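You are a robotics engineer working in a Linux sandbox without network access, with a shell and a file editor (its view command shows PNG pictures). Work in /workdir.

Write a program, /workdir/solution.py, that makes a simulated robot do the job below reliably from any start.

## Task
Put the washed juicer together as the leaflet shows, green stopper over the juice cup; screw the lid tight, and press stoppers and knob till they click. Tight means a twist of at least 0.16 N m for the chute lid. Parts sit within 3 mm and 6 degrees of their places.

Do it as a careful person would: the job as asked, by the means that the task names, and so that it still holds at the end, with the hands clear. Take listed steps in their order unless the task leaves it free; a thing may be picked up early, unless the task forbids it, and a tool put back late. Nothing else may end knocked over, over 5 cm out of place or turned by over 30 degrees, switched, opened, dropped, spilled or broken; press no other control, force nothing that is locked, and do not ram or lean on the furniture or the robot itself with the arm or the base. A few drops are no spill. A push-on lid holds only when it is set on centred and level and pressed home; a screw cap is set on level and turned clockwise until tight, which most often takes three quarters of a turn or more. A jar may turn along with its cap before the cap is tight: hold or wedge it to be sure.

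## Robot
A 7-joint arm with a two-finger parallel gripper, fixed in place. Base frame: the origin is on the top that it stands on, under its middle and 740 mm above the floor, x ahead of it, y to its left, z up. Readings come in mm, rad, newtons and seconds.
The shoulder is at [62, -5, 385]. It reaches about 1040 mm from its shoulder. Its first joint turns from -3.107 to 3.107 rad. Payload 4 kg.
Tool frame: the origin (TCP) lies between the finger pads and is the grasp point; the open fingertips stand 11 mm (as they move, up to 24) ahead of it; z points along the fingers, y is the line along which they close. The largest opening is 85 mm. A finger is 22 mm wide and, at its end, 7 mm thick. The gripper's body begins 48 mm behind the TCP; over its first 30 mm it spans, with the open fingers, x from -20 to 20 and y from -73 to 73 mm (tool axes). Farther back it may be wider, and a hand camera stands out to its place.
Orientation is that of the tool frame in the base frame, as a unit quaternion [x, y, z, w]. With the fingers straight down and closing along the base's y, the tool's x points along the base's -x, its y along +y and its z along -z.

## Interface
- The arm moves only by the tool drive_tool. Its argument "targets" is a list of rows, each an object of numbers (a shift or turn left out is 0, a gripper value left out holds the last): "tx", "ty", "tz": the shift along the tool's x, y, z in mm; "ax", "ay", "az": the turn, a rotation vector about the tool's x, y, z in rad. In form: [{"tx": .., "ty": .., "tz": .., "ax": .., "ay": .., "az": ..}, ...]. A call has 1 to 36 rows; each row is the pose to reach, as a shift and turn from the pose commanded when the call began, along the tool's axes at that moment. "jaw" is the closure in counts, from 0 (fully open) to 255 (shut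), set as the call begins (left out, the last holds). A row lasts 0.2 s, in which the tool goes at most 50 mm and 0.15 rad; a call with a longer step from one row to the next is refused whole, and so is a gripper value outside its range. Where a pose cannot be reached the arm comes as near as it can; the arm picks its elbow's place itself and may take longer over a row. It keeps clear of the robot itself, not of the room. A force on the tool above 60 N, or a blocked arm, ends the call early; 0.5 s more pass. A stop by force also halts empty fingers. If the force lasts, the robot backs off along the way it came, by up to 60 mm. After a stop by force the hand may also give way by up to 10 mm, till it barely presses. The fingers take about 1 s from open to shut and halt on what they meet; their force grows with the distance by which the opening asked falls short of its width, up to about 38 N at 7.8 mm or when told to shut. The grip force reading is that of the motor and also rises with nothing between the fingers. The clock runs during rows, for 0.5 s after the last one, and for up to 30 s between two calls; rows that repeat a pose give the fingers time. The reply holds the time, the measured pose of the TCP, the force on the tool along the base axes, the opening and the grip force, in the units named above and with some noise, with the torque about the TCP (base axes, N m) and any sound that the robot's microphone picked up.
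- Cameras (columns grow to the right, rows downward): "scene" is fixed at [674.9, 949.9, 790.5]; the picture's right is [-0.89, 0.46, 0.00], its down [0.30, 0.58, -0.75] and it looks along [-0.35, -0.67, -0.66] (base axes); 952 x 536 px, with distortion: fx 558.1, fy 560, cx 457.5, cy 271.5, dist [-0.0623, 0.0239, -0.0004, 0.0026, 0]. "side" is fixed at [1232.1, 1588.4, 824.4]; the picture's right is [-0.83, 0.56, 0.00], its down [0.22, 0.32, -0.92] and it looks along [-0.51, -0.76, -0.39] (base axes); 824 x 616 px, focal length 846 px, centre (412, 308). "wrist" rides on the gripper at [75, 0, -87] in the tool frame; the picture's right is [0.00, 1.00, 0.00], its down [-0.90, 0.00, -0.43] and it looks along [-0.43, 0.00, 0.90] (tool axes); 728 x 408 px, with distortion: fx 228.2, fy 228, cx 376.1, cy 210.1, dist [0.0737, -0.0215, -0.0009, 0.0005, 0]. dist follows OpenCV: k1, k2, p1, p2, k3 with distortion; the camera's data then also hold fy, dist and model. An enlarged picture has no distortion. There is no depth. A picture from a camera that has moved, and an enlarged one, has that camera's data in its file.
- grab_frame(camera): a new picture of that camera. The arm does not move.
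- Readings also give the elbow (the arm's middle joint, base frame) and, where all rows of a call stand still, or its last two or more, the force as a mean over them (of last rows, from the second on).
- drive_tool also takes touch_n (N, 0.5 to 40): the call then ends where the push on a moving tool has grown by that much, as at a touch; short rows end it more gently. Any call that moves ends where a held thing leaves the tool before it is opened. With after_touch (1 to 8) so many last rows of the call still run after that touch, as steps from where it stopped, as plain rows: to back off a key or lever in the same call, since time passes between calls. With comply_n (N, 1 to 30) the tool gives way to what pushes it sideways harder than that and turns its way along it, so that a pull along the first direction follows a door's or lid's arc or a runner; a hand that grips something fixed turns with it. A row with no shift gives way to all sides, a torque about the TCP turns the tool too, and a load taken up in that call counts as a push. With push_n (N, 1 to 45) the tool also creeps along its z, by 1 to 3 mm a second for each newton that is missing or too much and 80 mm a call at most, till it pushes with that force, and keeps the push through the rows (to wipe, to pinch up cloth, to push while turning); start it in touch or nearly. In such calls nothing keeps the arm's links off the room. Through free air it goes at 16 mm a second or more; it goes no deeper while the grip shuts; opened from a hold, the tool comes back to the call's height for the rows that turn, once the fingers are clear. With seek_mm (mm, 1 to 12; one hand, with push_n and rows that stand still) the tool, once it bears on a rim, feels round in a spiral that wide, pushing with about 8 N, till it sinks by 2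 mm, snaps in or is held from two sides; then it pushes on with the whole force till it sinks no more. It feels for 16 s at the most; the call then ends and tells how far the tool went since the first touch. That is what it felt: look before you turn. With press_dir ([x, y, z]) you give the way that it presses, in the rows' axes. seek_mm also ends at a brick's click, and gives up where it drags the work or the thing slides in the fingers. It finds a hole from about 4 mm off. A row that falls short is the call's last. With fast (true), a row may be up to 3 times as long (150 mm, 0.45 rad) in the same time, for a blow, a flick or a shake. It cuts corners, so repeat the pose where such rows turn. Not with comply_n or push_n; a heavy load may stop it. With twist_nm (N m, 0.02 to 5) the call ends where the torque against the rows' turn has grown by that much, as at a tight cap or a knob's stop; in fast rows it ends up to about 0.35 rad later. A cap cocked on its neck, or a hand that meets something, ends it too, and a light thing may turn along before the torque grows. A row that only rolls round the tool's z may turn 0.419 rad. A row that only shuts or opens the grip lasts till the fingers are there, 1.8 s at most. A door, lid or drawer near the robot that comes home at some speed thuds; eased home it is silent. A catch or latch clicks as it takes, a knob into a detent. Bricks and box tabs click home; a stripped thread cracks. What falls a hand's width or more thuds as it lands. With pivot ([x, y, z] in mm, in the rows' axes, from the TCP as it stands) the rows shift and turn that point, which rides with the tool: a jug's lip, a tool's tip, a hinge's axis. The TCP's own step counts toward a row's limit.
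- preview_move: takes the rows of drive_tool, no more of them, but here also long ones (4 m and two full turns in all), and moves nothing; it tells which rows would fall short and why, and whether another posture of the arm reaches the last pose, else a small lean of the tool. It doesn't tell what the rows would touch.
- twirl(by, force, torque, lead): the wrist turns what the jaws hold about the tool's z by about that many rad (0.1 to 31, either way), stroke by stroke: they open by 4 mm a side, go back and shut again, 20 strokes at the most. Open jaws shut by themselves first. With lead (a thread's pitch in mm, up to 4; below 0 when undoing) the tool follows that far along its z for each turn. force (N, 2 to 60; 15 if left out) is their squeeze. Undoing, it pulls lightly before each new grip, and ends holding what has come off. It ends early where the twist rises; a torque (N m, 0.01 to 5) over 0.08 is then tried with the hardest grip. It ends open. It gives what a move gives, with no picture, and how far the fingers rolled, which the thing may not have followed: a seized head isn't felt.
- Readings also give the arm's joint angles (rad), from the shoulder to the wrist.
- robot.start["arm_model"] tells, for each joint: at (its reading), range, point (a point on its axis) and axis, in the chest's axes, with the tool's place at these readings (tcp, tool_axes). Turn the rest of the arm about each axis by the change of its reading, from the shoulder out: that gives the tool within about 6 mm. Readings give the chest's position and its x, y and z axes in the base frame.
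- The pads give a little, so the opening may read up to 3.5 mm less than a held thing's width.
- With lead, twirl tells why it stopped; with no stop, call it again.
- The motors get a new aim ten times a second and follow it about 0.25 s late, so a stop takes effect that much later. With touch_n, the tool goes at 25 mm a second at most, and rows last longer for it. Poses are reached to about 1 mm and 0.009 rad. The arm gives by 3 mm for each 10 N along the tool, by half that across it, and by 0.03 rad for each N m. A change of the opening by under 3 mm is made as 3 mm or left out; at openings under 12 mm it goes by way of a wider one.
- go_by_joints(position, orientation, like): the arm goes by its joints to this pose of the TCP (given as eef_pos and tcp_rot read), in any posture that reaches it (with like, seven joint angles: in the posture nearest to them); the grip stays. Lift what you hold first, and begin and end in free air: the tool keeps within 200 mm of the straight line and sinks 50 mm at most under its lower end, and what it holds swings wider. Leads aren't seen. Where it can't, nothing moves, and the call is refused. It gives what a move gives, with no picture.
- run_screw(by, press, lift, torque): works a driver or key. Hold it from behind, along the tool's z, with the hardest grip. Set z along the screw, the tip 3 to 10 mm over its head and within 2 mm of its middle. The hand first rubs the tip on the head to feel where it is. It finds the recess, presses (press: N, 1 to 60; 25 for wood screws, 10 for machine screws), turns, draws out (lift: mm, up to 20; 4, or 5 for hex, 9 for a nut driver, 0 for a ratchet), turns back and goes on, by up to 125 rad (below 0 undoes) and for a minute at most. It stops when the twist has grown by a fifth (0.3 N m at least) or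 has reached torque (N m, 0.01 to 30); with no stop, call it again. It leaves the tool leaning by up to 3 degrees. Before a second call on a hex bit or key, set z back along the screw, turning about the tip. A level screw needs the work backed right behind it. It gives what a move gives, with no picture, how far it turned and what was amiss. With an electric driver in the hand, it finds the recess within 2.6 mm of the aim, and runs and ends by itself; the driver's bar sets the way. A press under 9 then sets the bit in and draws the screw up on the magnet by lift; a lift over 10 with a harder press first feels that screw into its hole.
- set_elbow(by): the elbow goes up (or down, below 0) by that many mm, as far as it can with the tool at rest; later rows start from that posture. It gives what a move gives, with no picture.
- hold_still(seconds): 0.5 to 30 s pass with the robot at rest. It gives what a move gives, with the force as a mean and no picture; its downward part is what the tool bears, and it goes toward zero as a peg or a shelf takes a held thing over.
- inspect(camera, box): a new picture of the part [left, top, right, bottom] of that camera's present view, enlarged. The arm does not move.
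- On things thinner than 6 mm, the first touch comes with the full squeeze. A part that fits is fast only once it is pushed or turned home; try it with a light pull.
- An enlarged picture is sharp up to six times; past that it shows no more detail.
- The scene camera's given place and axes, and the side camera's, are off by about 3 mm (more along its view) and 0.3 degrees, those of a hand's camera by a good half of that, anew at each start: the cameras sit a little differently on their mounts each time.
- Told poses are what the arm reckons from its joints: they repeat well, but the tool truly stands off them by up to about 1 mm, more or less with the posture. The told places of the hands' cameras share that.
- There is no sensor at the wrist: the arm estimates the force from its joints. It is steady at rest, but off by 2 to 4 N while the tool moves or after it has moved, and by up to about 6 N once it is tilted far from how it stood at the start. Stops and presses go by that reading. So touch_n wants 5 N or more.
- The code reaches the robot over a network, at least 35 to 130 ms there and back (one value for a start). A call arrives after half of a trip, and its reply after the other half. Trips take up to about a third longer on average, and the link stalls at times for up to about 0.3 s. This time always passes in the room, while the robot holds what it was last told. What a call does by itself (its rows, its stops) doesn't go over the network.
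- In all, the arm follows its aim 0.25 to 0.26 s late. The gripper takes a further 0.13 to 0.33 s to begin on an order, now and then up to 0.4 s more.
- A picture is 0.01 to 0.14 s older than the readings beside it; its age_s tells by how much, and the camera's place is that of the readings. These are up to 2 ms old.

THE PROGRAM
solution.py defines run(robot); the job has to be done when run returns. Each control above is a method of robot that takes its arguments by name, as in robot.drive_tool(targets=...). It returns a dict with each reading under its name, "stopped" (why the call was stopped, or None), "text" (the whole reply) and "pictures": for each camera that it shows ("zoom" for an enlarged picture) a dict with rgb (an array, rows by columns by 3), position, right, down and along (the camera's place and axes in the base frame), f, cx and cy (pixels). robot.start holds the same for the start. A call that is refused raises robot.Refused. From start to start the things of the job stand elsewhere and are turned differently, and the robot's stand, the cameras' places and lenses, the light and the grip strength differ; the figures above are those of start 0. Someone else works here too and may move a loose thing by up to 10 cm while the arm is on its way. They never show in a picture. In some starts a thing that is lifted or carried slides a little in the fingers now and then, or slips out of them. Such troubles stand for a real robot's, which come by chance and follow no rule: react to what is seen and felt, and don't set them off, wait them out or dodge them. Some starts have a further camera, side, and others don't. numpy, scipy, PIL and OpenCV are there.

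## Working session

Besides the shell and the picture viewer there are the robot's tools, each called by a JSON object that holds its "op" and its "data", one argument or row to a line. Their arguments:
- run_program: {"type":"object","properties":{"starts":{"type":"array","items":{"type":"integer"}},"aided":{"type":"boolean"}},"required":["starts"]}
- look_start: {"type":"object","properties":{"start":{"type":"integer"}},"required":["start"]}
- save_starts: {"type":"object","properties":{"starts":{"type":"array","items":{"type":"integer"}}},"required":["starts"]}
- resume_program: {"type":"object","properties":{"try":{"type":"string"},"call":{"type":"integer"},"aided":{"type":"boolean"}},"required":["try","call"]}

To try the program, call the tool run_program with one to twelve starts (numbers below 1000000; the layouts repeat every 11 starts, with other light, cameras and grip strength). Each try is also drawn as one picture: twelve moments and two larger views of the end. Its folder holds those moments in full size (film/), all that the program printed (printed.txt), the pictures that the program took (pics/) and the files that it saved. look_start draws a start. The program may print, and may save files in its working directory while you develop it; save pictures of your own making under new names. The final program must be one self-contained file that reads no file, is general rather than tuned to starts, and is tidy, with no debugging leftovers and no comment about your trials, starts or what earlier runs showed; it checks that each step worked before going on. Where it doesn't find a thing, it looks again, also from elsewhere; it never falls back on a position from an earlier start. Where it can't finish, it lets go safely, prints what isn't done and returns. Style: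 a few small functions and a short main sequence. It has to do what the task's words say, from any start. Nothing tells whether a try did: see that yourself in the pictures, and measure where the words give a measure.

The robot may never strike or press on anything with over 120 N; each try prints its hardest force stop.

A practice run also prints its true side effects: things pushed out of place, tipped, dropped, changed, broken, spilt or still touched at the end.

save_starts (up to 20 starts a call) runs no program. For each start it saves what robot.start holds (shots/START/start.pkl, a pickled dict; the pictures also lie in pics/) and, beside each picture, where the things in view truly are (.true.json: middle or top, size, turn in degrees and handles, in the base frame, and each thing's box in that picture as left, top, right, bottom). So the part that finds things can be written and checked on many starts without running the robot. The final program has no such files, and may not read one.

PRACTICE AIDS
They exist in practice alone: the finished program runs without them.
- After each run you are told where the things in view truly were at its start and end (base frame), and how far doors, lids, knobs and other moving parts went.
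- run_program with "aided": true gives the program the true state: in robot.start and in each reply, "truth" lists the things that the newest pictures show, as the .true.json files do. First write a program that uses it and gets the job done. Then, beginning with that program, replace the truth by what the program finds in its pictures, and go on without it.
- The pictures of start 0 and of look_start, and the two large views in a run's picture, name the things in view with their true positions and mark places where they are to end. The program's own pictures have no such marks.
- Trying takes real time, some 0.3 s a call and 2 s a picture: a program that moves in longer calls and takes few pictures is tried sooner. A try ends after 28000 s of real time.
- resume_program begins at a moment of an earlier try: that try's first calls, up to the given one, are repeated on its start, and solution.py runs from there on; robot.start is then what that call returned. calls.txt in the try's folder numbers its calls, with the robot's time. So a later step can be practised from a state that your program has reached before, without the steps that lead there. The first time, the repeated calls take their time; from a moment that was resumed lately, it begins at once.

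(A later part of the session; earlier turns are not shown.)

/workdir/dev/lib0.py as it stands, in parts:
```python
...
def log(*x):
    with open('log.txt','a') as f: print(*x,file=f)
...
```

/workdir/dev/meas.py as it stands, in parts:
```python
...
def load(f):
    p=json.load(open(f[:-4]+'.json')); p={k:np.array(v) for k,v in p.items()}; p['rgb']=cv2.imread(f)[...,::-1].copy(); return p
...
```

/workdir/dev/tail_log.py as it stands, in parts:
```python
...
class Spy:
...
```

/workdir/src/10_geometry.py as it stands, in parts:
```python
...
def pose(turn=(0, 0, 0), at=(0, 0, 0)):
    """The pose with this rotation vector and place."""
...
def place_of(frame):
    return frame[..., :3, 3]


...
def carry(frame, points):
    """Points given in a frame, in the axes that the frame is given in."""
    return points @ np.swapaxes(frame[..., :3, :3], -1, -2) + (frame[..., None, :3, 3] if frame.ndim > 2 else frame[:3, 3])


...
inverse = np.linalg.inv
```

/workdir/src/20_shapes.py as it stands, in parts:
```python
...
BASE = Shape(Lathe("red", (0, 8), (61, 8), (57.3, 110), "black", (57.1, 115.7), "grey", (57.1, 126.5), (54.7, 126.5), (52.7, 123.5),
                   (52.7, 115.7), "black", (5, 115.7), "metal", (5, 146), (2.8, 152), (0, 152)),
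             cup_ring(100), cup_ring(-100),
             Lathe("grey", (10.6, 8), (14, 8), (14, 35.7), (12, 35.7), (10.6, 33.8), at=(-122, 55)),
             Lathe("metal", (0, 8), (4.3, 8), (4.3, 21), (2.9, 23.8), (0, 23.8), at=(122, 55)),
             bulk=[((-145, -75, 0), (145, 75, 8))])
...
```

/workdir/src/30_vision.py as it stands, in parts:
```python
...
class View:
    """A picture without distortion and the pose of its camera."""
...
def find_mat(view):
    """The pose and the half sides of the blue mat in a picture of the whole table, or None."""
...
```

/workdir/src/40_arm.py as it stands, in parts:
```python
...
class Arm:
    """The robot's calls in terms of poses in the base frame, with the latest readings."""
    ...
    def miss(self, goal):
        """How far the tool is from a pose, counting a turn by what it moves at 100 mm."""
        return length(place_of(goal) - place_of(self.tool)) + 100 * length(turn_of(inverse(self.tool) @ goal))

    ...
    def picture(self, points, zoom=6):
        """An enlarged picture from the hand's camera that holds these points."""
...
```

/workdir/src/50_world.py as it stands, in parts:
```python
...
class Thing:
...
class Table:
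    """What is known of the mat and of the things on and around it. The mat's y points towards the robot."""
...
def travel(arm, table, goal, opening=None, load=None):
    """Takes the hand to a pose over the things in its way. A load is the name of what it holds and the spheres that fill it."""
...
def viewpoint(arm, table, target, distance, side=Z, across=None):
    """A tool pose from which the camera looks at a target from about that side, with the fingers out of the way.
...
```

```bash
cd /workdir && ls -la . src dev runs
```

```text
.:
total 72
drwxr-xr-x  9 agent agent  4096 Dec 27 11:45 .
drwxr-xr-x 22 root  root   4096 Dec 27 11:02 ..
drwxr-xr-x  2 agent agent  4096 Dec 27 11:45 dev
drwxr-xr-x  2 agent agent  4096 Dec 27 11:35 pics
drwxr-xr-x  7 agent agent  4096 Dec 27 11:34 runs
drwxr-xr-x 13 agent agent  4096 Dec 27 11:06 shots
-rw-r--r--  1 agent agent 29562 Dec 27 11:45 solution.py
drwxr-xr-x  2 agent agent  4096 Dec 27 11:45 src
drwxr-xr-x  3 agent agent  4096 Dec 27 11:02 start0
drwxr-xr-x  2 agent agent  4096 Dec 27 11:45 tmp

dev:
total 44
drwxr-xr-x 2 agent agent 4096 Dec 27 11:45 .
drwxr-xr-x 9 agent agent 4096 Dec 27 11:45 ..
-rwxr-xr-x 1 agent agent  193 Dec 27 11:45 build.sh
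-rw-r--r-- 1 agent agent  176 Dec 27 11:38 cal0.npy
-rw-r--r-- 1 agent agent 1407 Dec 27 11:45 fake.py
-rw-r--r-- 1 agent agent 3950 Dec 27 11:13 lib0.py
-rw-r--r-- 1 agent agent 2944 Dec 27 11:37 meas.py
-rw-r--r-- 1 agent agent  685 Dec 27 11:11 mont.py
-rw-r--r-- 1 agent agent  761 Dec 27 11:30 prof.py
-rw-r--r-- 1 agent agent  842 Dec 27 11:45 t_survey.py
-rw-r--r-- 1 agent agent 1094 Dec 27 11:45 tail_log.py

runs:
total 28
drwxr-xr-x 7 agent agent 4096 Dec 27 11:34 .
drwxr-xr-x 9 agent agent 4096 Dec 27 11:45 ..
drwxr-xr-x 4 agent agent 4096 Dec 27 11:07 002_start0
drwxr-xr-x 4 agent agent 4096 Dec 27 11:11 003_start0
drwxr-xr-x 4 agent agent 4096 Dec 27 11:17 004_start0
drwxr-xr-x 4 agent agent 4096 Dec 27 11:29 005_start0
drwxr-xr-x 4 agent agent 4096 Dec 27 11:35 006_start0

src:
total 44
drwxr-xr-x 2 agent agent 4096 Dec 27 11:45 .
drwxr-xr-x 9 agent agent 4096 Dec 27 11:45 ..
-rw-r--r-- 1 agent agent 2064 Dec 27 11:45 10_geometry.py
-rw-r--r-- 1 agent agent 9920 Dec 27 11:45 20_shapes.py
-rw-r--r-- 1 agent agent 2557 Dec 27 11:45 30_vision.py
-rw-r--r-- 1 agent agent 7498 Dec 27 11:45 40_arm.py
-rw-r--r-- 1 agent agent 5587 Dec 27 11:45 50_world.py
```

```bash
cd /workdir && cat src/10_geometry.py src/20_shapes.py
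```

```text
"""Puts the slow juicer together in the order of its leaflet. Lengths are in mm, angles in rad."""
import re
from dataclasses import dataclass, field
from functools import cached_property

import cv2
import numpy as np
from scipy import ndimage
from scipy.spatial.transform import Rotation

# ---------------------------------------------------------------- poses (4 x 4 matrices, single or stacked)

X, Y, Z = np.eye(3)


class Trouble(Exception):
    """A step did not work out."""


def pose(turn=(0, 0, 0), at=(0, 0, 0)):
    """The pose with this rotation vector and place."""
    turn, at = np.broadcast_arrays(np.asarray(turn, float), np.asarray(at, float))
    result = np.zeros(turn.shape[:-1] + (4, 4))
    result[..., :3, :3] = Rotation.from_rotvec(turn.reshape(-1, 3).copy()).as_matrix().reshape(turn.shape + (3,))
    result[..., :3, 3], result[..., 3, 3] = at, 1
    return result


def about(axis, angle):
    return pose(np.multiply.outer(angle, axis))


def shift(offset):
    return pose(at=offset)


def place_of(frame):
    return frame[..., :3, 3]


def axis_of(frame):
    return frame[..., :3, 2]


def turn_of(frame):
    return Rotation.from_matrix(frame[..., :3, :3]).as_rotvec()


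def carry(frame, points):
    """Points given in a frame, in the axes that the frame is given in."""
    return points @ np.swapaxes(frame[..., :3, :3], -1, -2) + (frame[..., None, :3, 3] if frame.ndim > 2 else frame[:3, 3])


def length(vectors):
    return np.linalg.norm(vectors, axis=-1)


def unit(vectors):
    return vectors / np.maximum(length(vectors), 1e-9)[..., None]


def angle_between(a, b):
    return np.arccos(np.clip(np.sum(a * b, -1), -1, 1))


def combinations(*values):
    return [grid.ravel() for grid in np.meshgrid(*values, indexing="ij")]


def full_turn(count):
    return np.arange(count) * 2 * np.pi / count


def box_distance(points, low, high):
    outside = np.maximum(np.subtract(low, points), np.subtract(points, high))
    return length(np.maximum(outside, 0)) + np.minimum(outside.max(-1), 0)


inverse = np.linalg.inv


# ---------------------------------------------------------------- shapes

class Lathe:
    """A solid of revolution. Its outline runs out along the bottom and up the outside, as (radius, height) corners.

    A word among the corners names the colour of the faces from there on."""

    def __init__(self, *outline, at=(0, 0)):
        corners, self.colours, colour = [], [], None
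        for entry in outline:
            if isinstance(entry, str):
                colour = entry
            else:
                self.colours += [colour] if corners else []
                corners.append(entry)
        self.colours.append(colour)
        self.start = np.array(corners, float)
        self.step = np.roll(self.start, -1, 0) - self.start
        self.normal = unit(self.step[:, ::-1] * [1, -1])
        self.at = np.array([*at, 0.0])
        self.radius, self.top = self.start.max(0)

    @cached_property
    def depth_map(self):
        """Signed distance to the surface over radius and height, in half millimetres, with 80 mm around it."""
        filled = np.zeros((int(2 * self.top) + 321, int(2 * self.radius) + 161), np.uint8)
        cv2.fillPoly(filled, [np.round((self.start + [0, 80]) * 2).astype(np.int32)], 1)
        return (ndimage.distance_transform_edt(1 - filled) - ndimage.distance_transform_edt(filled)) / 2

    def distance(self, points):
        x, y, z = np.moveaxis(points - self.at, -1, 0)
        rows, columns = self.depth_map.shape
        return self.depth_map[np.clip(2 * z + 160.5, 0, rows - 1).astype(int), np.minimum(2 * np.hypot(x, y) + 0.5, columns - 1).astype(int)]

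    def points(self, outline, angles):
        """The points at these places of the outline and these angles round the axis."""
        return np.c_[outline[:, 0] * np.cos(angles), outline[:, 0] * np.sin(angles), outline[:, 1]] + self.at

    def hides(self, points, eye):
        """Which points the solid hides from an eye."""
        origin, ray = points - self.at, unit(eye - points)
        rise = np.where(abs(self.step[:, 1]) < 0.01, 0.01, self.step[:, 1])
        slope = self.step[:, 0] / rise
        reach, growth = self.start[:, 0] + slope * (origin[:, 2:] - self.start[:, 1]), slope * ray[:, 2:]
        a = np.sum(ray[:, :2] ** 2, 1)[:, None] - growth ** 2 + 1e-12
        b = np.sum(ray[:, :2] * origin[:, :2], 1)[:, None] - reach * growth
        square = b ** 2 - a * (np.sum(origin[:, :2] ** 2, 1)[:, None] - reach ** 2)
        root = np.sqrt(np.maximum(square, 0))
        runs = np.stack([root - b, -root - b]) / a
        share = (origin[:, 2:] + runs * ray[:, 2:] - self.start[:, 1]) / rise
        return np.any((square > 0) & (runs > 0.5) & (share >= 0) & (share <= 1), (0, 2))

    def rims(self, eye, spacing):
        """Points, tangents and weights along the circles at the corners. Mere creases count less than outlines."""
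        counts = np.where(self.start[:, 0] > 0, np.ceil(2 * np.pi * self.start[:, 0] / spacing), 0).astype(int)
        corner = np.repeat(np.arange(len(counts)), counts)
        angles = np.concatenate([full_turn(count) for count in counts if count])
        points = self.points(self.start[corner], angles)
        faces_eye = [np.sum((self.points(self.normal[face], angles) - self.at) * (eye - points), 1) > 0 for face in (corner - 1, corner)]
        painted = np.array(self.colours) != np.roll(self.colours, 1)
        weights = np.where((faces_eye[0] != faces_eye[1]) | painted[corner], 1.0, 0.35)
        front = faces_eye[0] | faces_eye[1]
        return points[front], np.c_[-np.sin(angles), np.cos(angles), 0 * angles][front], weights[front]

    def limbs(self, eye, spacing):
        """Points, tangents and weights along the lines where the outer faces turn away from an eye."""
        x, y, z = eye - self.at
        cosine = (self.start[:, 0] + self.step[:, 0] / np.maximum(self.step[:, 1], 1e-6) * (z - self.start[:, 1])) / (np.hypot(x, y) + 1e-6)
        counts = np.where((self.step[:, 1] > 2) & (abs(cosine) < 1), np.ceil(length(self.step) / spacing), 0).astype(int)
        face = np.tile(np.repeat(np.arange(len(counts)), counts), 2)
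        shares = np.tile(np.concatenate([(np.arange(count) + 0.5) / max(count, 1) for count in counts]), 2)
        angles = np.arctan2(y, x) + np.arccos(cosine[face]) * np.repeat([1, -1], counts.sum())
        points = self.points(self.start[face] + shares[:, None] * self.step[face] + 0.03 * self.normal[face], angles)
        return points, unit(self.points(self.step[face], angles) - self.at), np.ones(len(face))

    def skin(self, spacing):
        """Points spread evenly over the surface, their normals and their colours."""
        areas = 2 * np.pi * (self.start[:, 0] + self.step[:, 0] / 2) * length(self.step)
        edges = np.r_[0, np.cumsum(areas)]
        marks = np.arange(spacing ** 2 / 2, edges[-1], spacing ** 2)
        face = np.searchsorted(edges, marks) - 1
        angles = np.arange(len(face)) * np.pi * (3 - np.sqrt(5))
        outline = self.start[face] + ((marks - edges[face]) / areas[face])[:, None] * self.step[face]
        return self.points(outline + 0.03 * self.normal[face], angles), self.points(self.normal[face], angles) - self.at, np.array(self.colours)[face]


class Shape:
    """Lathes that stand side by side on one frame; bulk holds further boxes that only count as obstacles."""

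    def __init__(self, *lathes, bulk=()):
        self.lathes, self.bulk = lathes, bulk
        self.radius, self.height = lathes[0].radius, max(lathe.top for lathe in lathes)
        self.middle = Z * self.height / 2
        self.size = max(np.hypot(length(lathe.at) + lathe.radius, self.height / 2) for lathe in lathes)
        self.corners = np.vstack([lathe.points(np.repeat(lathe.start, 24, 0), np.tile(full_turn(24), len(lathe.start))) for lathe in lathes])

    def distance(self, points):
        return np.min([lathe.distance(points) for lathe in self.lathes] + [box_distance(points, *box) for box in self.bulk], 0)

    def hides(self, points, eye):
        return np.any([lathe.hides(points, eye) for lathe in self.lathes], 0)

    def edges(self, eye, spacing):
        """The points, tangents and weights of the edges that an eye sees, all in the shape's own frame."""
        pieces = [kind(eye, spacing) for lathe in self.lathes for kind in (lathe.rims, lathe.limbs)]
        points, tangents, weights = (np.concatenate(column) for column in zip(*pieces))
        seen = ~self.hides(points, eye)
        return points[seen], tangents[seen], weights[seen]

    @cached_property
    def skin(self):
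        return [np.concatenate(column) for column in zip(*(lathe.skin(np.sqrt(self.radius * self.height) / 4) for lathe in self.lathes))]

    def patches(self, eye):
        """The points of the surface that an eye sees well, and their colours."""
        points, normals, colours = self.skin
        facing = np.sum(normals * unit(eye - points), 1) > 0.3
        points, colours = points[facing], colours[facing]
        seen = ~self.hides(points, eye)
        return points[seen], colours[seen]


def cup_shape(colour):
    return Shape(Lathe(colour, (0, 0), (27, 0), (28, 1), (29.7, 85), (27.7, 85), (26, 3), (0, 3)))


def stopper_shape(colour):
    return Shape(Lathe(colour, (0, 0), (3.5, 0), (5, 1.5), (5, 12.5), (7, 12.5), (9, 14.5), (9, 25), (7, 27), (0, 27)))


def socket(colour, x):
    return Lathe(colour, (5.1, 22), (9.5, 22), (9.5, 34), (6.8, 34), (5.1, 32.5), at=(x, 0))


def cup_ring(x):
    return Lathe("grey", (28.8, 8), (32.4, 8), (32.4, 12.2), (30.2, 12.2), (28.8, 10.2), at=(x, 0))


BASE = Shape(Lathe("red", (0, 8), (61, 8), (57.3, 110), "black", (57.1, 115.7), "grey", (57.1, 126.5), (54.7, 126.5), (52.7, 123.5),
                   (52.7, 115.7), "black", (5, 115.7), "metal", (5, 146), (2.8, 152), (0, 152)),
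             cup_ring(100), cup_ring(-100),
             Lathe("grey", (10.6, 8), (14, 8), (14, 35.7), (12, 35.7), (10.6, 33.8), at=(-122, 55)),
             Lathe("metal", (0, 8), (4.3, 8), (4.3, 21), (2.9, 23.8), (0, 23.8), at=(122, 55)),
             bulk=[((-145, -75, 0), (145, 75, 8))])
STAND = Shape(Lathe("white", (5.5, 0), (10, 0), (10, 10), (7, 10), (5.5, 8.5)))
KNOB = Shape(Lathe("metal", (0, 15), (4.3, 15), (4.3, 1.5), (5.8, 0), (11.9, 0), (12.8, 1), (12.8, 14), (12.3, 14.8), (11.4, 18.3), (9, 19.1), (0, 19.1)))
BRUSH = Shape(Lathe("white", (0, 0), (8.5, 0), (10, 1.5), (10, 50), (5, 68), "green", (8, 68), (8, 97), (0, 97)))
SIEVE = Shape(Lathe("metal", (0, 0), (21, 0), (21, 2.5), (25.7, 20), "green", (29.8, 20), (29.8, 30), (23.8, 30), (22.9, 29), (22.9, 20),
                    "metal", (18.5, 2), (0, 2)))
DRUM = Shape(Lathe("smoke", (12.2, 0), (51.8, 0), (51.8, 55), (48.9, 55), (48.9, 3), (12.2, 3)), socket("green", 81), socket("yellow", -81),
             bulk=[((50, -18, 2), (94, 18, 22)), ((-94, -18, 2), (-50, 18, 22))])
SEAL = Shape(Lathe("orange", (7.3, 0), (10.2, 0), (11.7, 1.5), (11.7, 18.5), (10.2, 20), (7.3, 20), (5.7, 18.4), (5.7, 1.6)))
WIPER = Shape(Lathe("grey", (39.8, 53), (46.4, 53), (46.4, 64.8), (45.1, 66), (41.5, 66), (39.8, 64.3)),
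              Lathe("grey", (39.5, 0), (47.5, 0), (47.5, 7.8), (46.2, 9), (41.4, 9), (39.5, 7.2)))
STRAINER = Shape(Lathe("black", (12.7, 0), (37.5, 0), (37.5, 3), "metal", (38, 4), (38, 70), "black", (38.7, 70), (38.7, 79), (36.3, 79),
                       (34.6, 77), (35.8, 3), (12.7, 3)))
AUGER = Shape(Lathe("brown", (0, 20), (7, 20), (7, 0), (29, 0), (32.7, 4), (28, 21), (9.5, 52), (8.9, 53), (8.9, 70.3), (7, 72), (0, 72)))
LID = Shape(Lathe("black", (52.3, 0), (55.5, 0), (55.5, 13), "smoke", (54.3, 13), (54.3, 45), (22.3, 45), (22.3, 85), (20, 85), (20, 112),
                  (17, 112), (17, 42), (52.3, 42)))
HOPPER = Shape(Lathe("red", (20.6, 0), (23.5, 0), (23.5, 17), (47.8, 40), (43.3, 40), (20.6, 18.3)))
PUSHER = Shape(Lathe("black", (0, 0), (13.8, 0), (16, 2.2), (16, 56), (20, 56), (20, 91.5), (17.5, 94), (0, 94)))
```

```bash
cd /workdir && cat src/30_vision.py src/40_arm.py src/50_world.py
```

```text
# ---------------------------------------------------------------- pictures

class View:
    """A picture without distortion and the pose of its camera."""

    def __init__(self, picture, arm=None):
        self.rgb, self.f, self.centre = picture["rgb"], picture["f"], np.array([picture["cx"], picture["cy"]]) - 0.5
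        if picture.get("dist") is not None:
            lens = np.array([[self.f, 0, picture["cx"]], [0, picture["fy"], picture["cy"]], [0, 0, 1]])
            self.rgb = cv2.undistort(self.rgb, lens, np.asarray(picture["dist"], float))
        axes = np.c_[picture["right"], picture["down"], picture["along"]]
        self.told = pose(Rotation.from_matrix(axes).as_rotvec(), picture["position"])
        self.arm, self.opening = arm, arm and arm.opening

    @property
    def camera(self):
        return self.told @ self.arm.camera_error if self.arm else self.told

    def project(self, points):
        camera = self.camera
        seen = (points - place_of(camera)) @ camera[:3, :3]
        return self.centre + self.f * seen[..., :2] / np.maximum(seen[..., 2:], 1)


def sample(image, pixels):
    """The image's values at these pixels, whatever shape they come in."""
    flat = pixels.reshape(-1, 2).astype(np.float32)
    padded = np.pad(flat, ((0, 1024 - len(flat) % 1024), (0, 0))).reshape(-1, 1024, 2)
    values = cv2.remap(image, padded, None, cv2.INTER_LINEAR)
    return values.reshape(-1, *image.shape[2:])[:len(flat)].reshape(pixels.shape[:-1] + image.shape[2:])


def find_mat(view):
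    """The pose and the half sides of the blue mat in a picture of the whole table, or None."""
    red, _, blue = np.moveaxis(cv2.blur(view.rgb, (3, 3)) + 5.0, -1, 0)
    blueness = np.log(blue / red)
    mask = (blueness > np.median(blueness) + 0.2) & (blue > 0.5 * np.median(view.rgb))
    x, y = np.meshgrid(np.arange(-400, 1200, 4.0), np.arange(-1000, 1000, 4.0))
    seen = sample(mask.astype(np.float32), view.project(np.stack([x, y, np.full_like(x, MAT_TOP)], -1))) > 0.5
    seen = ndimage.binary_opening(seen, np.ones((5, 5)))
    labels, count = ndimage.label(ndimage.binary_dilation(seen, iterations=10))
    if not count:
        return None
    inside = seen & (labels == 1 + np.argmax(np.bincount(labels[seen])[1:]))
    middle, sides, angle = cv2.minAreaRect(np.c_[x[inside], y[inside]].astype(np.float32))
    mat = pose(Z * np.radians(angle + (90 if sides[1] > sides[0] else 0)), (*middle, 0))
    if carry(inverse(mat), SHOULDER)[1] < 0:
        mat = mat @ about(Z, np.pi)
    return mat, np.sort(sides)[::-1] / 2


# ---------------------------------------------------------------- the arm and the hand

SHOULDER, UPPER_ARM, FOREARM, HAND = np.array([60.0, 0.0, 385.0]), 420.9, 314.5, 309.6
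JOINT_LOW, JOINT_HIGH = np.array([[-3.0, -0.5, -3.0, 0.3, -3.0, -2.0, -3.0], [3.0, 2.1, 3.0, 2.5, 3.0, 2.0, 3.0]])
POINTING_DOWN = about(Y, np.pi)
CAMERA = pose(at=(75, 0, -87.4)) @ about(Y, -0.445) @ about(Z, np.pi / 2)
FULLY_OPEN = 85.0


def tip_reach(opening):
    """How far the fingertips stand ahead of the TCP: they swing forward as they close."""
    return 57.15 * np.sqrt(1 - (opening / 114.3 - 0.103) ** 2) - 32.8


def hand_spheres(opening):
    """Centres and radii of spheres that fill the hand. Those behind the fingers include room to spare."""
    side, tip = opening / 2, tip_reach(opening)
    finger = [(x, side + 3.5, tip - back, 3.5) for x in (-7.5, 0, 7.5) for back in (3.5, 10, 17, 25, 34)]
    finger += [(x, side + 9, tip - back, 4.5) for x in (-3.5, 3.5) for back in (10.5, 20, 31)]
    finger += [(x, side + out, tip - back, 10) for x in (-6, 6) for out, back in ((10, 46), (21, 51))]
    finger += [(0, side * share + out, (tip - 51) * share - back, 17) for share, out, back in ((0.6, 35, 36), (0.2, 48, 70))]
    finger += [(0, 18, -80, 23), (85, 8, -100, 26), (58, 22, -152, 30)]
    body = [(0, 0, -67, 20), (-42, 0, -100, 27), (55, 0, -115, 18)] + [(0, 0, -back, 46) for back in (120, 155, 195, 235)]
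    body += [(0, 0, -275, 58), (0, 0, -HAND, 62)]
    spheres = np.vstack([finger, np.array(finger) * [1, -1, 1, 1], body])
    return spheres[:, :3], spheres[:, 3]


def tool_pose(joints):
    q = np.moveaxis(joints, -1, 0)
    return (shift(SHOULDER) @ about(Z, q[0]) @ about(Y, q[1]) @ about(Z, -q[2]) @ shift(Z * UPPER_ARM) @ about(Y, q[3]) @ shift(Z * FOREARM)
            @ about(Z, -q[4]) @ about(Y, q[5]) @ about(Z, np.pi - q[6]) @ shift(Z * HAND))


def ball_joint(turn, sign):
    """The angles about z, y and z that make up a turn; the middle one has the given sign."""
    return (np.arctan2(sign * turn[..., 1, 2], sign * turn[..., 0, 2]), sign * np.arccos(np.clip(turn[..., 2, 2], -1, 1)),
            np.arctan2(sign * turn[..., 2, 1], -sign * turn[..., 2, 0]))


def postures(tools, near=None):
    """For each tool pose the easiest joint angles, and how awkward they are (infinite where it is out of reach)."""
    wrist = place_of(tools) - axis_of(tools) * HAND - SHOULDER
    span = length(wrist)
    elbow = np.arccos(np.clip((span ** 2 - UPPER_ARM ** 2 - FOREARM ** 2) / (2 * UPPER_ARM * FOREARM), -1, 1))
    lean = np.arccos(wrist[:, 2] / span) - np.arctan2(FOREARM * np.sin(elbow), UPPER_ARM + FOREARM * np.cos(elbow))
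    elbow_up, bend = about(Z, np.arctan2(wrist[:, 1], wrist[:, 0])) @ about(Y, lean), about(Y, elbow)
    options, costs = [], []
    for swivel in (0, 0.4, -0.4):
        upper = pose(unit(wrist) * swivel) @ elbow_up
        first, second, third = ball_joint(upper, np.where(upper[:, 2, 0] > 0, -1, 1))
        rest = np.swapaxes(upper @ bend, 1, 2) @ tools @ about(Z, np.pi)
        for sign in (1, -1):
            fifth, sixth, seventh = ball_joint(rest, sign)
            joints = np.c_[first, second, -third, elbow, -fifth, sixth, -seventh]
            room = np.minimum(joints - JOINT_LOW, JOINT_HIGH - joints)
            cost = 1.5 * abs(swivel) + 0.15 * abs(fifth) + np.sum(np.maximum(0, 1 - room / [0.4, 0.3, 0.4, 0.2, 0.4, 0.3, 0.6]) ** 2, 1) * 2
            options.append(joints)
            costs.append(np.where(room.min(1) > 0, cost + (0 if near is None else joint_travel(joints, near)), np.inf))
    best, index = np.argmin(costs, 0), np.arange(len(tools))
    return np.array(options)[best, index], np.array(costs)[best, index]


def joint_travel(a, b):
    return 0.25 * length(a - b)


def straight(start, end, steps):
    """Poses along the straight way from one pose to another, the last one included."""
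    shares = np.arange(1, steps + 1)[:, None] / steps
    return shift(shares * (place_of(end) - place_of(start))) @ start @ pose(shares * turn_of(inverse(start) @ end))


def paced(path, step, turn):
    """A path cut into rows of at most this length and turn, which start and end gently."""
    efforts = np.maximum(length(np.diff(place_of(path), axis=0)) / step, length(turn_of(inverse(path[:-1]) @ path[1:])) / turn)
    marks = np.r_[0, np.cumsum(efforts + 1e-9)]
    strides = np.ones(int(np.ceil(marks[-1] + (1.0 if marks[-1] > 2 else 0))))
    strides[[0, -1]] = 0.5
    positions = np.interp(np.cumsum(strides) / strides.sum() * marks[-1], marks, np.arange(len(path)))
    index = np.minimum(positions.astype(int), len(path) - 2)
    shares = (positions - index)[:, None]
    return (shift(shares * (place_of(path[index + 1]) - place_of(path[index]))) @ path[index]
            @ pose(shares * turn_of(inverse(path[index]) @ path[index + 1])))


class Arm:
    """The robot's calls in terms of poses in the base frame, with the latest readings."""

    def __init__(self, robot):
        self.robot = robot
        self.camera_error = np.eye(4)
        self.read(robot.start)

    def read(self, reply):
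        self.tool = pose(Rotation.from_quat(reply["tcp_rot"]).as_rotvec(), reply["eef_pos"])
        self.joints, self.opening = np.array(reply["joint angles"]), reply["grip_width"]
        self.force, self.torque = np.array(reply["force"]), np.array(reply["torque"])
        self.text, self.stopped = reply["text"], reply["stopped"]

    def drive(self, poses, **options):
        """Sends the poses as rows, until they end or a call is stopped."""
        for first in range(0, len(poses), 36):
            steps = inverse(self.tool) @ poses[first:first + 36]
            rows = [dict(zip(("tx", "ty", "tz", "ax", "ay", "az"), row.tolist())) for row in np.c_[place_of(steps), turn_of(steps)]]
            self.read(self.robot.drive_tool(targets=rows, **options))
            if self.stopped:
                break

    def glide(self, goal, step=35, **options):
        self.drive(paced(np.array([self.tool, goal]), step, 0.12), **options)

    def miss(self, goal):
        """How far the tool is from a pose, counting a turn by what it moves at 100 mm."""
        return length(place_of(goal) - place_of(self.tool)) + 100 * length(turn_of(inverse(self.tool) @ goal))

    def set_jaw(self, opening):
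        self.drive(self.tool[None], jaw=jaw_counts(opening))

    def go_by_joints(self, goal, joints):
        self.read(self.robot.go_by_joints(position=place_of(goal).tolist(), like=joints.tolist(),
                                          orientation=Rotation.from_matrix(goal[:3, :3]).as_quat().tolist()))

    def picture(self, points, zoom=6):
        """An enlarged picture from the hand's camera that holds these points."""
        lens = self.robot.start["pictures"]["wrist"]
        seen = carry(inverse(self.tool @ CAMERA), points)
        pixels = seen[:, :2] / np.maximum(seen[:, 2:], 20) * lens["f"] + [lens["cx"], lens["cy"]]
        frame = np.array(lens["rgb"].shape[1::-1])
        half = frame / 2 * np.clip(np.max(np.ptp(np.clip(pixels, 0, frame), axis=0) / frame), 1 / zoom, 0.9)
        middle = np.clip((np.clip(pixels.min(0), 0, frame) + np.clip(pixels.max(0), 0, frame)) / 2, half, frame - half)
        reply = self.robot.inspect(camera="wrist", box=np.r_[middle - half, middle + half].round().astype(int).tolist())
        return View(reply["pictures"]["zoom"], self)


def jaw_counts(opening):
    return int(np.clip(round(255 * (1 - opening / FULLY_OPEN)), 0, 255))


# ---------------------------------------------------------------- the table and free ways over it

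MAT_TOP = 12.0


@dataclass(eq=False)
class Thing:
    shape: Shape
    frame: np.ndarray

    @property
    def middle(self):
        return carry(self.frame, self.shape.middle)


class Table:
    """What is known of the mat and of the things on and around it. The mat's y points towards the robot."""

    def __init__(self, mat, half):
        self.mat, self.half, self.things = mat, half, {}

    def ground_distance(self, points):
        on_mat = carry(inverse(self.mat), points)
        return np.minimum(points[..., 2], box_distance(on_mat, [*-self.half, -50], [*self.half, MAT_TOP]))

    def room_distance(self, points):
        """The distance to the robot's own stand and to the strip behind the mat, where the leaflet leans."""
        x, y, z = np.moveaxis(carry(inverse(self.mat), points), -1, 0)
        leaflet = np.maximum(np.maximum(self.half[1] + 25 + 0.35 * z - y, z - 275), np.where(x > 0, -50, 35) - x)
        column = np.maximum(length(points[..., :2] - SHOULDER[:2]) - 55, z - 440)
        pole = length(points[..., :2] - [-15, 155]) - 40
        return np.min([leaflet, column, pole, box_distance(points, (-110, -145, 0), (120, 245, 105)), x + self.half[0] + 230], 0)

    def clearance(self, frames, spheres, skip=(), ground=True):
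        """For each frame, how far the spheres that ride on it stay from everything but the skipped things."""
        centres, radii = spheres
        points = carry(frames, centres)
        gaps = self.room_distance(points)
        if ground:
            gaps = np.minimum(gaps, self.ground_distance(points) + 0.5)
        for name, thing in self.things.items():
            if name not in skip:
                near = np.sum((points - thing.middle) ** 2, -1) < (thing.shape.size + radii + 25) ** 2
                gaps[near] = np.minimum(gaps[near], thing.shape.distance(carry(inverse(thing.frame), points[near])))
        return np.min(gaps - radii, -1)


def raised(tool, height):
    """A tool pose lifted to a height, and drawn in towards the shoulder as far as the reach demands."""
    lifted = shift(Z * max(0, height - tool[2, 3])) @ tool
    wrist = place_of(lifted) - axis_of(lifted) * HAND - SHOULDER
    reach = np.clip(length(wrist[:2]), *np.sqrt(np.maximum(np.array([275, 715]) ** 2 - wrist[2] ** 2, 120 ** 2)))
    return shift(np.r_[unit(wrist[:2]) * reach - wrist[:2], 0]) @ lifted


def swing(start, end, first, last):
    """The tool's way from one pose to another when the joints go evenly from the first angles to the last."""
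    shares = np.linspace(0, 1, 17)[:, None]
    path = tool_pose(first + shares * (last - first))
    path = shift((1 - shares) * (place_of(start) - place_of(path[0])) + shares * (place_of(end) - place_of(path[-1]))) @ path
    return np.concatenate([start[None], path[1:-1], end[None]])


def route(arm, table, goal, spheres, skip):
    """The lowest way to a pose that keeps well clear of everything, and the joint angles at its end."""
    best = None
    for height in (0, 130, 180, 230, 280, 340, 400, 460, 520):
        up, over = raised(arm.tool, height), raised(goal, height)
        first = arm.joints if height <= arm.tool[2, 3] else postures(up[None], arm.joints)[0][0]
        joints = postures(goal[None], arm.joints)[0][0]
        last = postures(over[None], joints)[0][0]
        path = np.concatenate([arm.tool[None], straight(arm.tool, up, 5), swing(up, over, first, last), straight(over, goal, 5)])
        gaps = table.clearance(path, spheres, skip)
        away = np.minimum(length(place_of(path) - place_of(path[0])), length(place_of(path) - place_of(goal)))
        spare = np.min(gaps - np.minimum(min(gaps[0], gaps[-1], 20) - 1 + 0.15 * away, 20))
        if best is None or spare > best[0] + 1:
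            best = spare, path, joints
        if spare >= 0:
            break
    return best[1:]


def travel(arm, table, goal, opening=None, load=None):
    """Takes the hand to a pose over the things in its way. A load is the name of what it holds and the spheres that fill it."""
    spheres, skip = hand_spheres(max(arm.opening, opening or 0)), ()
    if load:
        spheres, skip = [np.concatenate(pair) for pair in zip(spheres, load[1])], load[:1]
    path, joints = route(arm, table, goal, spheres, skip)
    options = {} if opening is None else {"jaw": jaw_counts(opening)}
    if load:
        arm.drive(paced(path, 42, 0.135), **options)
    else:
        arm.drive(paced(path, 75, 0.26), fast=True, **options)
    if arm.stopped:
        raise Trouble(arm.stopped)
    return joints


def viewpoint(arm, table, target, distance, side=Z, across=None):
    """A tool pose from which the camera looks at a target from about that side, with the fingers out of the way.

    The picture's long side lies along the direction named across, if there is one."""
    azimuth, tilt, roll = combinations(full_turn(12), [0, 0.2, 0.4, 0.6, 0.8], full_turn(16))
    sights = shift(target) @ about(Z, azimuth) @ about(Y, tilt) @ about(Z, roll - azimuth + np.arctan2(*table.mat[1::-1, 0]))
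    tools = sights @ shift(Z * distance) @ POINTING_DOWN @ about(X, -0.21) @ inverse(CAMERA)
    cost = postures(tools, arm.joints)[1] + 3 * angle_between(axis_of(sights), unit(side))
    if across is not None:
        cost += 8 * (1 - abs(tools[:, :3, 1] @ across))
    cost += np.maximum(0, 25 - table.clearance(tools, hand_spheres(FULLY_OPEN)))
    if not np.isfinite(cost.min()):
        raise Trouble("no place to look from")
    return tools[np.argmin(cost)]
```

```bash
cd /workdir && cat dev/t_survey.py dev/tail_log.py dev/fake.py dev/build.sh dev/mont.py
```

```text
def run(robot):
    arm=Arm(Spy(robot)); views=[]
    table=Table(*find_mat(View(robot.start['pictures']['scene'])))
    log(table.mat[:2],table.half)
    xs=np.linspace(-1,1,10)*(table.half[0]+50)
    if carry(inverse(table.mat),place_of(arm.tool))[0]>0: xs=xs[::-1]
    for i,x in enumerate(xs):
        target=carry(table.mat,np.array([x,-10,30]))
        side=Z+table.mat[:3,1]*(0.2 if i%2 else -0.2)
        g=viewpoint(arm,table,target,480,side,table.mat[:3,1])
        q=travel(arm,table,g); log('plan',q,'miss',round(arm.miss(g),1))
        v=arm.picture(carry(table.mat,np.array([[x,y,z] for y in (-table.half[1]-70,table.half[1]+60) for z in (0,80)])))
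        views.append(dict(rgb=v.rgb,f=v.f,centre=v.centre,told=v.told,opening=v.opening))
    pickle.dump(dict(views=views,mat=table.mat,half=table.half),open('survey.pkl','wb'))

# ---- dev
import pickle, time
def log(*x):
    with open('log.txt','a') as f: print(*x,file=f)
np.set_printoptions(suppress=True,precision=2,linewidth=200)
def brief(t):
    t=t.replace('\n',' | ')+' |'
    for k in ('elbow','chest position','chest axes',"joints allow a turn about the tool's z of",'tcp_rot'): t=re.sub(r'\| '+k+r': [^|]*','',t)
    for a,b in (('eef_pos','p'),('joint angles','q'),('grip_width','w'),('gripper_force','gf'),('torque','T'),('mean force','mF'),('force: ','F: '),(': ',' ')): t=t.replace(a,b)
    return t
class Spy:
    def __init__(s,r): s.r=r; s.start=r.start; s.Refused=r.Refused; s.n=0
    def __getattr__(s,k):
        def f(**kw):
            s.n+=1
            try: r=getattr(s.r,k)(**kw)
            except s.r.Refused as e:
                log(f'#{s.n} {k} REFUSED',e); raise
            o={a:(len(b) if a=='targets' else b) for a,b in kw.items() if a not in('position','orientation','like','camera')}
            log(f'#{s.n}',k[:5],*[f'{a}={b}' for a,b in o.items()],brief(r['text']) if 'eef_pos' in r else '')
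            return r
        return f
import pickle,sys,numpy as np
from scipy.spatial.transform import Rotation as Rot
sys.path.insert(0,'/workdir')
import solution as S
class Fake:
    class Refused(Exception): pass
    def __init__(s,n):
        s.start=pickle.load(open(f'/workdir/shots/{n}/start.pkl','rb')); s.T=S.pose(Rot.from_quat(s.start['tcp_rot']).as_rotvec(),s.start['eef_pos']); s.q=np.array(s.start['joint angles']); s.t=0; s.w=85.
    def reply(s):
        return {'eef_pos':s.T[:3,3],'tcp_rot':Rot.from_matrix(s.T[:3,:3]).as_quat(),'joint angles':s.q,'grip_width':s.w,'force':[0,0,0],'torque':[0,0,0],'text':f't: {s.t:.1f} {s.T[:3,3].round()} {s.q.round(2)}','stopped':None}
    def drive_tool(s,targets,fast=False,jaw=None,**kw):
        T0=s.T; k=3 if fast else 1
        for r in targets:
            T=T0@S.pose([r[a] for a in('ax','ay','az')],[r[a] for a in('tx','ty','tz')]); D=S.inverse(s.T)@T
            assert S.length(D[:3,3])<=50*k and (S.length(S.turn_of(D))<=.15*k or S.length(D[:3,3])<.01),(D,)
            s.T=T; s.q=S.postures(T[None],s.q)[0][0]; s.t+=.2
        s.t+=.5
        if jaw is not None: s.w=85*(1-jaw/255)
        return s.reply()
    def inspect(s,camera,box):
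        C=s.T@S.CAMERA; z=728/(box[2]-box[0])
        return {'text':'','pictures':{'zoom':dict(rgb=np.zeros((408,728,3),'u1'),f=228.2*z,cx=(376.1-box[0])*z,cy=(210.1-box[1])*z,position=C[:3,3],right=C[:3,0],down=C[:3,1],along=C[:3,2])}}
#!/bin/bash
cd /workdir; if [ -n "$1" ]; then cat src/*.py dev/tail_log.py "$@" > solution.py; else cat src/*.py > solution.py; fi
python3 -c "import ast;ast.parse(open('solution.py').read())"
import sys,glob
from PIL import Image, ImageDraw
# usage: mont.py out cols cellw files...   (crop:c = centre square)
out=sys.argv[1]; cols=int(sys.argv[2]); cw=int(sys.argv[3]); fs=sys.argv[4:]
sq='-s' in fs; fs=[f for f in fs if f!='-s']
ims=[]
for f in fs:
    m=Image.open(f).convert('RGB')
    if sq:
        w,h=m.size; m=m.crop(((w-h)//2,0,(w+h)//2,h))
    m=m.resize((cw,int(m.size[1]*cw/m.size[0])),Image.LANCZOS)
    ImageDraw.Draw(m).text((3,3),f.split('/')[-1][:-4],fill=(255,255,0)); ims.append(m)
ch=max(m.size[1] for m in ims); rows=(len(ims)+cols-1)//cols
o=Image.new('RGB',(cols*cw,rows*ch))
for i,m in enumerate(ims): o.paste(m,((i%cols)*cw,(i//cols)*ch))
o.save(out)
```

```bash
cd /workdir; ls start0/pics pics; tail -30 solution.py | head -5
```

```text
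pics:
leaf.png
m.png
m2.png
m3.png
sc0.png
sc1.png
sc2.png

start0/pics:
000_scene.json
000_scene.png
000_side.json
000_side.png
000_wrist.json
000_wrist.png
    t=t.replace('\n',' | ')+' |'
    for k in ('elbow','chest position','chest axes',"joints allow a turn about the tool's z of",'tcp_rot'): t=re.sub(r'\| '+k+r': [^|]*','',t)
    for a,b in (('eef_pos','p'),('joint angles','q'),('grip_width','w'),('gripper_force','gf'),('torque','T'),('mean force','mF'),('force: ','F: '),(': ',' ')): t=t.replace(a,b)
    return t
class Spy:
```

View /workdir/start0/pics/000_scene.png

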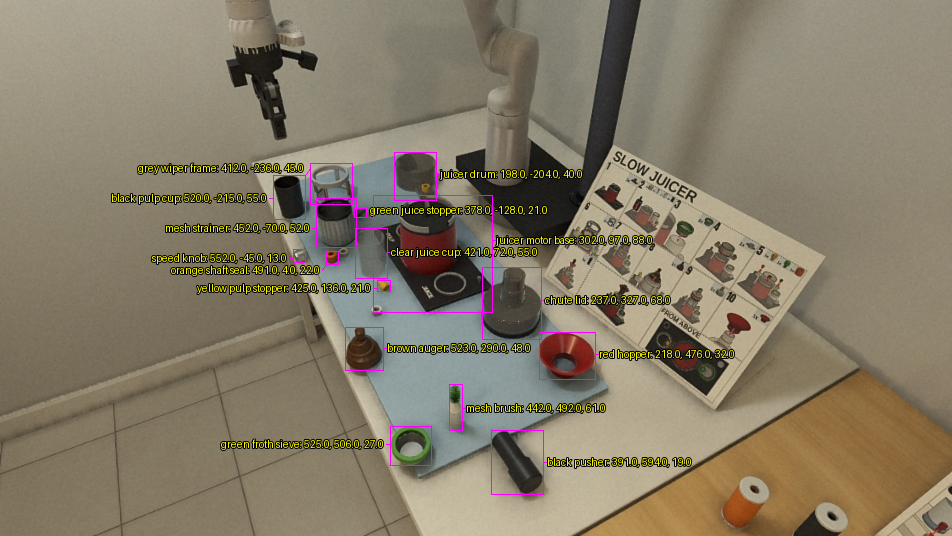

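```bash
cd /workdir && cat > dev/t_survey.py <<'EOF'
def run(robot):
    arm=Arm(Spy(robot)); views=[]; bviews=[]
    table=Table(*find_mat(View(robot.start['pictures']['scene'])))
    log(table.mat[:2],table.half)
    xs=np.linspace(-1,1,10)*(table.half[0]+50)
    if carry(inverse(table.mat),place_of(arm.tool))[0]>0: xs=xs[::-1]
    D=lambda v:dict(rgb=v.rgb,f=v.f,centre=v.centre,told=v.told,opening=v.opening,tool=arm.tool)
    for i,x in enumerate(xs):
        target=carry(table.mat,np.array([x,-10,30]))
        side=Z+table.mat[:3,1]*(0.2 if i%2 else -0.2)
        g=viewpoint(arm,table,target,480,side,table.mat[:3,1])
        q=travel(arm,table,g); log('plan',q,'miss',round(arm.miss(g),1))
        v=arm.picture(carry(table.mat,np.array([[x,y,z] for y in (-table.half[1]-70,table.half[1]+60) for z in (0,80)])))
        views.append(D(v))
    b=[t for t in robot.start['truth'] if 'base' in t['name']][0]
    B=pose(Z*np.radians(b['yaw']),(b['centre'][0],b['centre'][1],12))
    table.things['base']=Thing(BASE,B)
    for side,across in ((Z+0.5*B[:3,0],B[:3,1]),(Z,B[:3,0]),(Z-0.5*B[:3,0],B[:3,1]),(Z-0.5*B[:3,1],B[:3,0])):
        g=viewpoint(arm,table,carry(B,Z*70),330,side,across)
        q=travel(arm,table,g); log('plan',q,'miss',round(arm.miss(g),1))
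        bviews.append(D(arm.picture(carry(B,BASE.corners))))
    pickle.dump(dict(views=views,bviews=bviews,mat=table.mat,half=table.half,start=robot.start),open('survey.pkl','wb'))
EOF
dev/build.sh dev/t_survey.py; python3 - <<'EOF'
import json,pickle
s=pickle.load(open('/workdir/runs/005_start0/base.pkl','rb')) if 0 else None
t=json.load(open('/workdir/shots/0/pics/000_scene.true.json'))
print(str(t)[:900])
EOF
grep -n "truth" dev/lib0.py | head
```

```text
{'time_s': 0.0, 'things': [{'name': 'clear juice cup', 'centre': [421.0, 72.0, 55.0], 'size': [59.0, 59.0, 85.0], 'yaw': -2.0, 'tilt': 0, 'foot_top_z': [12.0, 97.0], 'box': [355, 228, 387, 278]}, {'name': 'black pulp cup', 'centre': [520.0, -215.0, 55.0], 'size': [59.0, 59.0, 85.0], 'yaw': 103.0, 'tilt': 0, 'foot_top_z': [12.0, 97.0], 'box': [273, 175, 305, 219]}, {'name': 'green froth sieve', 'centre': [525.0, 506.0, 27.0], 'size': [59.0, 59.0, 30.0], 'yaw': 40.0, 'tilt': 0, 'foot_top_z': [12.0, 42.0], 'box': [390, 426, 431, 465]}, {'name': 'juicer drum', 'centre': [198.0, -204.0, 40.0], 'size': [188.0, 103.0, 55.0], 'yaw': -97.0, 'tilt': 0, 'foot_top_z': [12.0, 67.0], 'box': [394, 152, 436, 200]}, {'name': 'orange shaft seal', 'centre': [491.0, 4.0, 22.0], 'size': [23.0, 23.0, 20.0], 'yaw': -166.0, 'tilt': 0, 'foot_top_z': [12.0, 32.0], 'box': [326, 251, 338, 264]}, {'name': 'grey wipe
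8:        s.r=robot; s.take(robot.start); s.truth={t['name']:t for t in robot.start.get('truth',[])}
```

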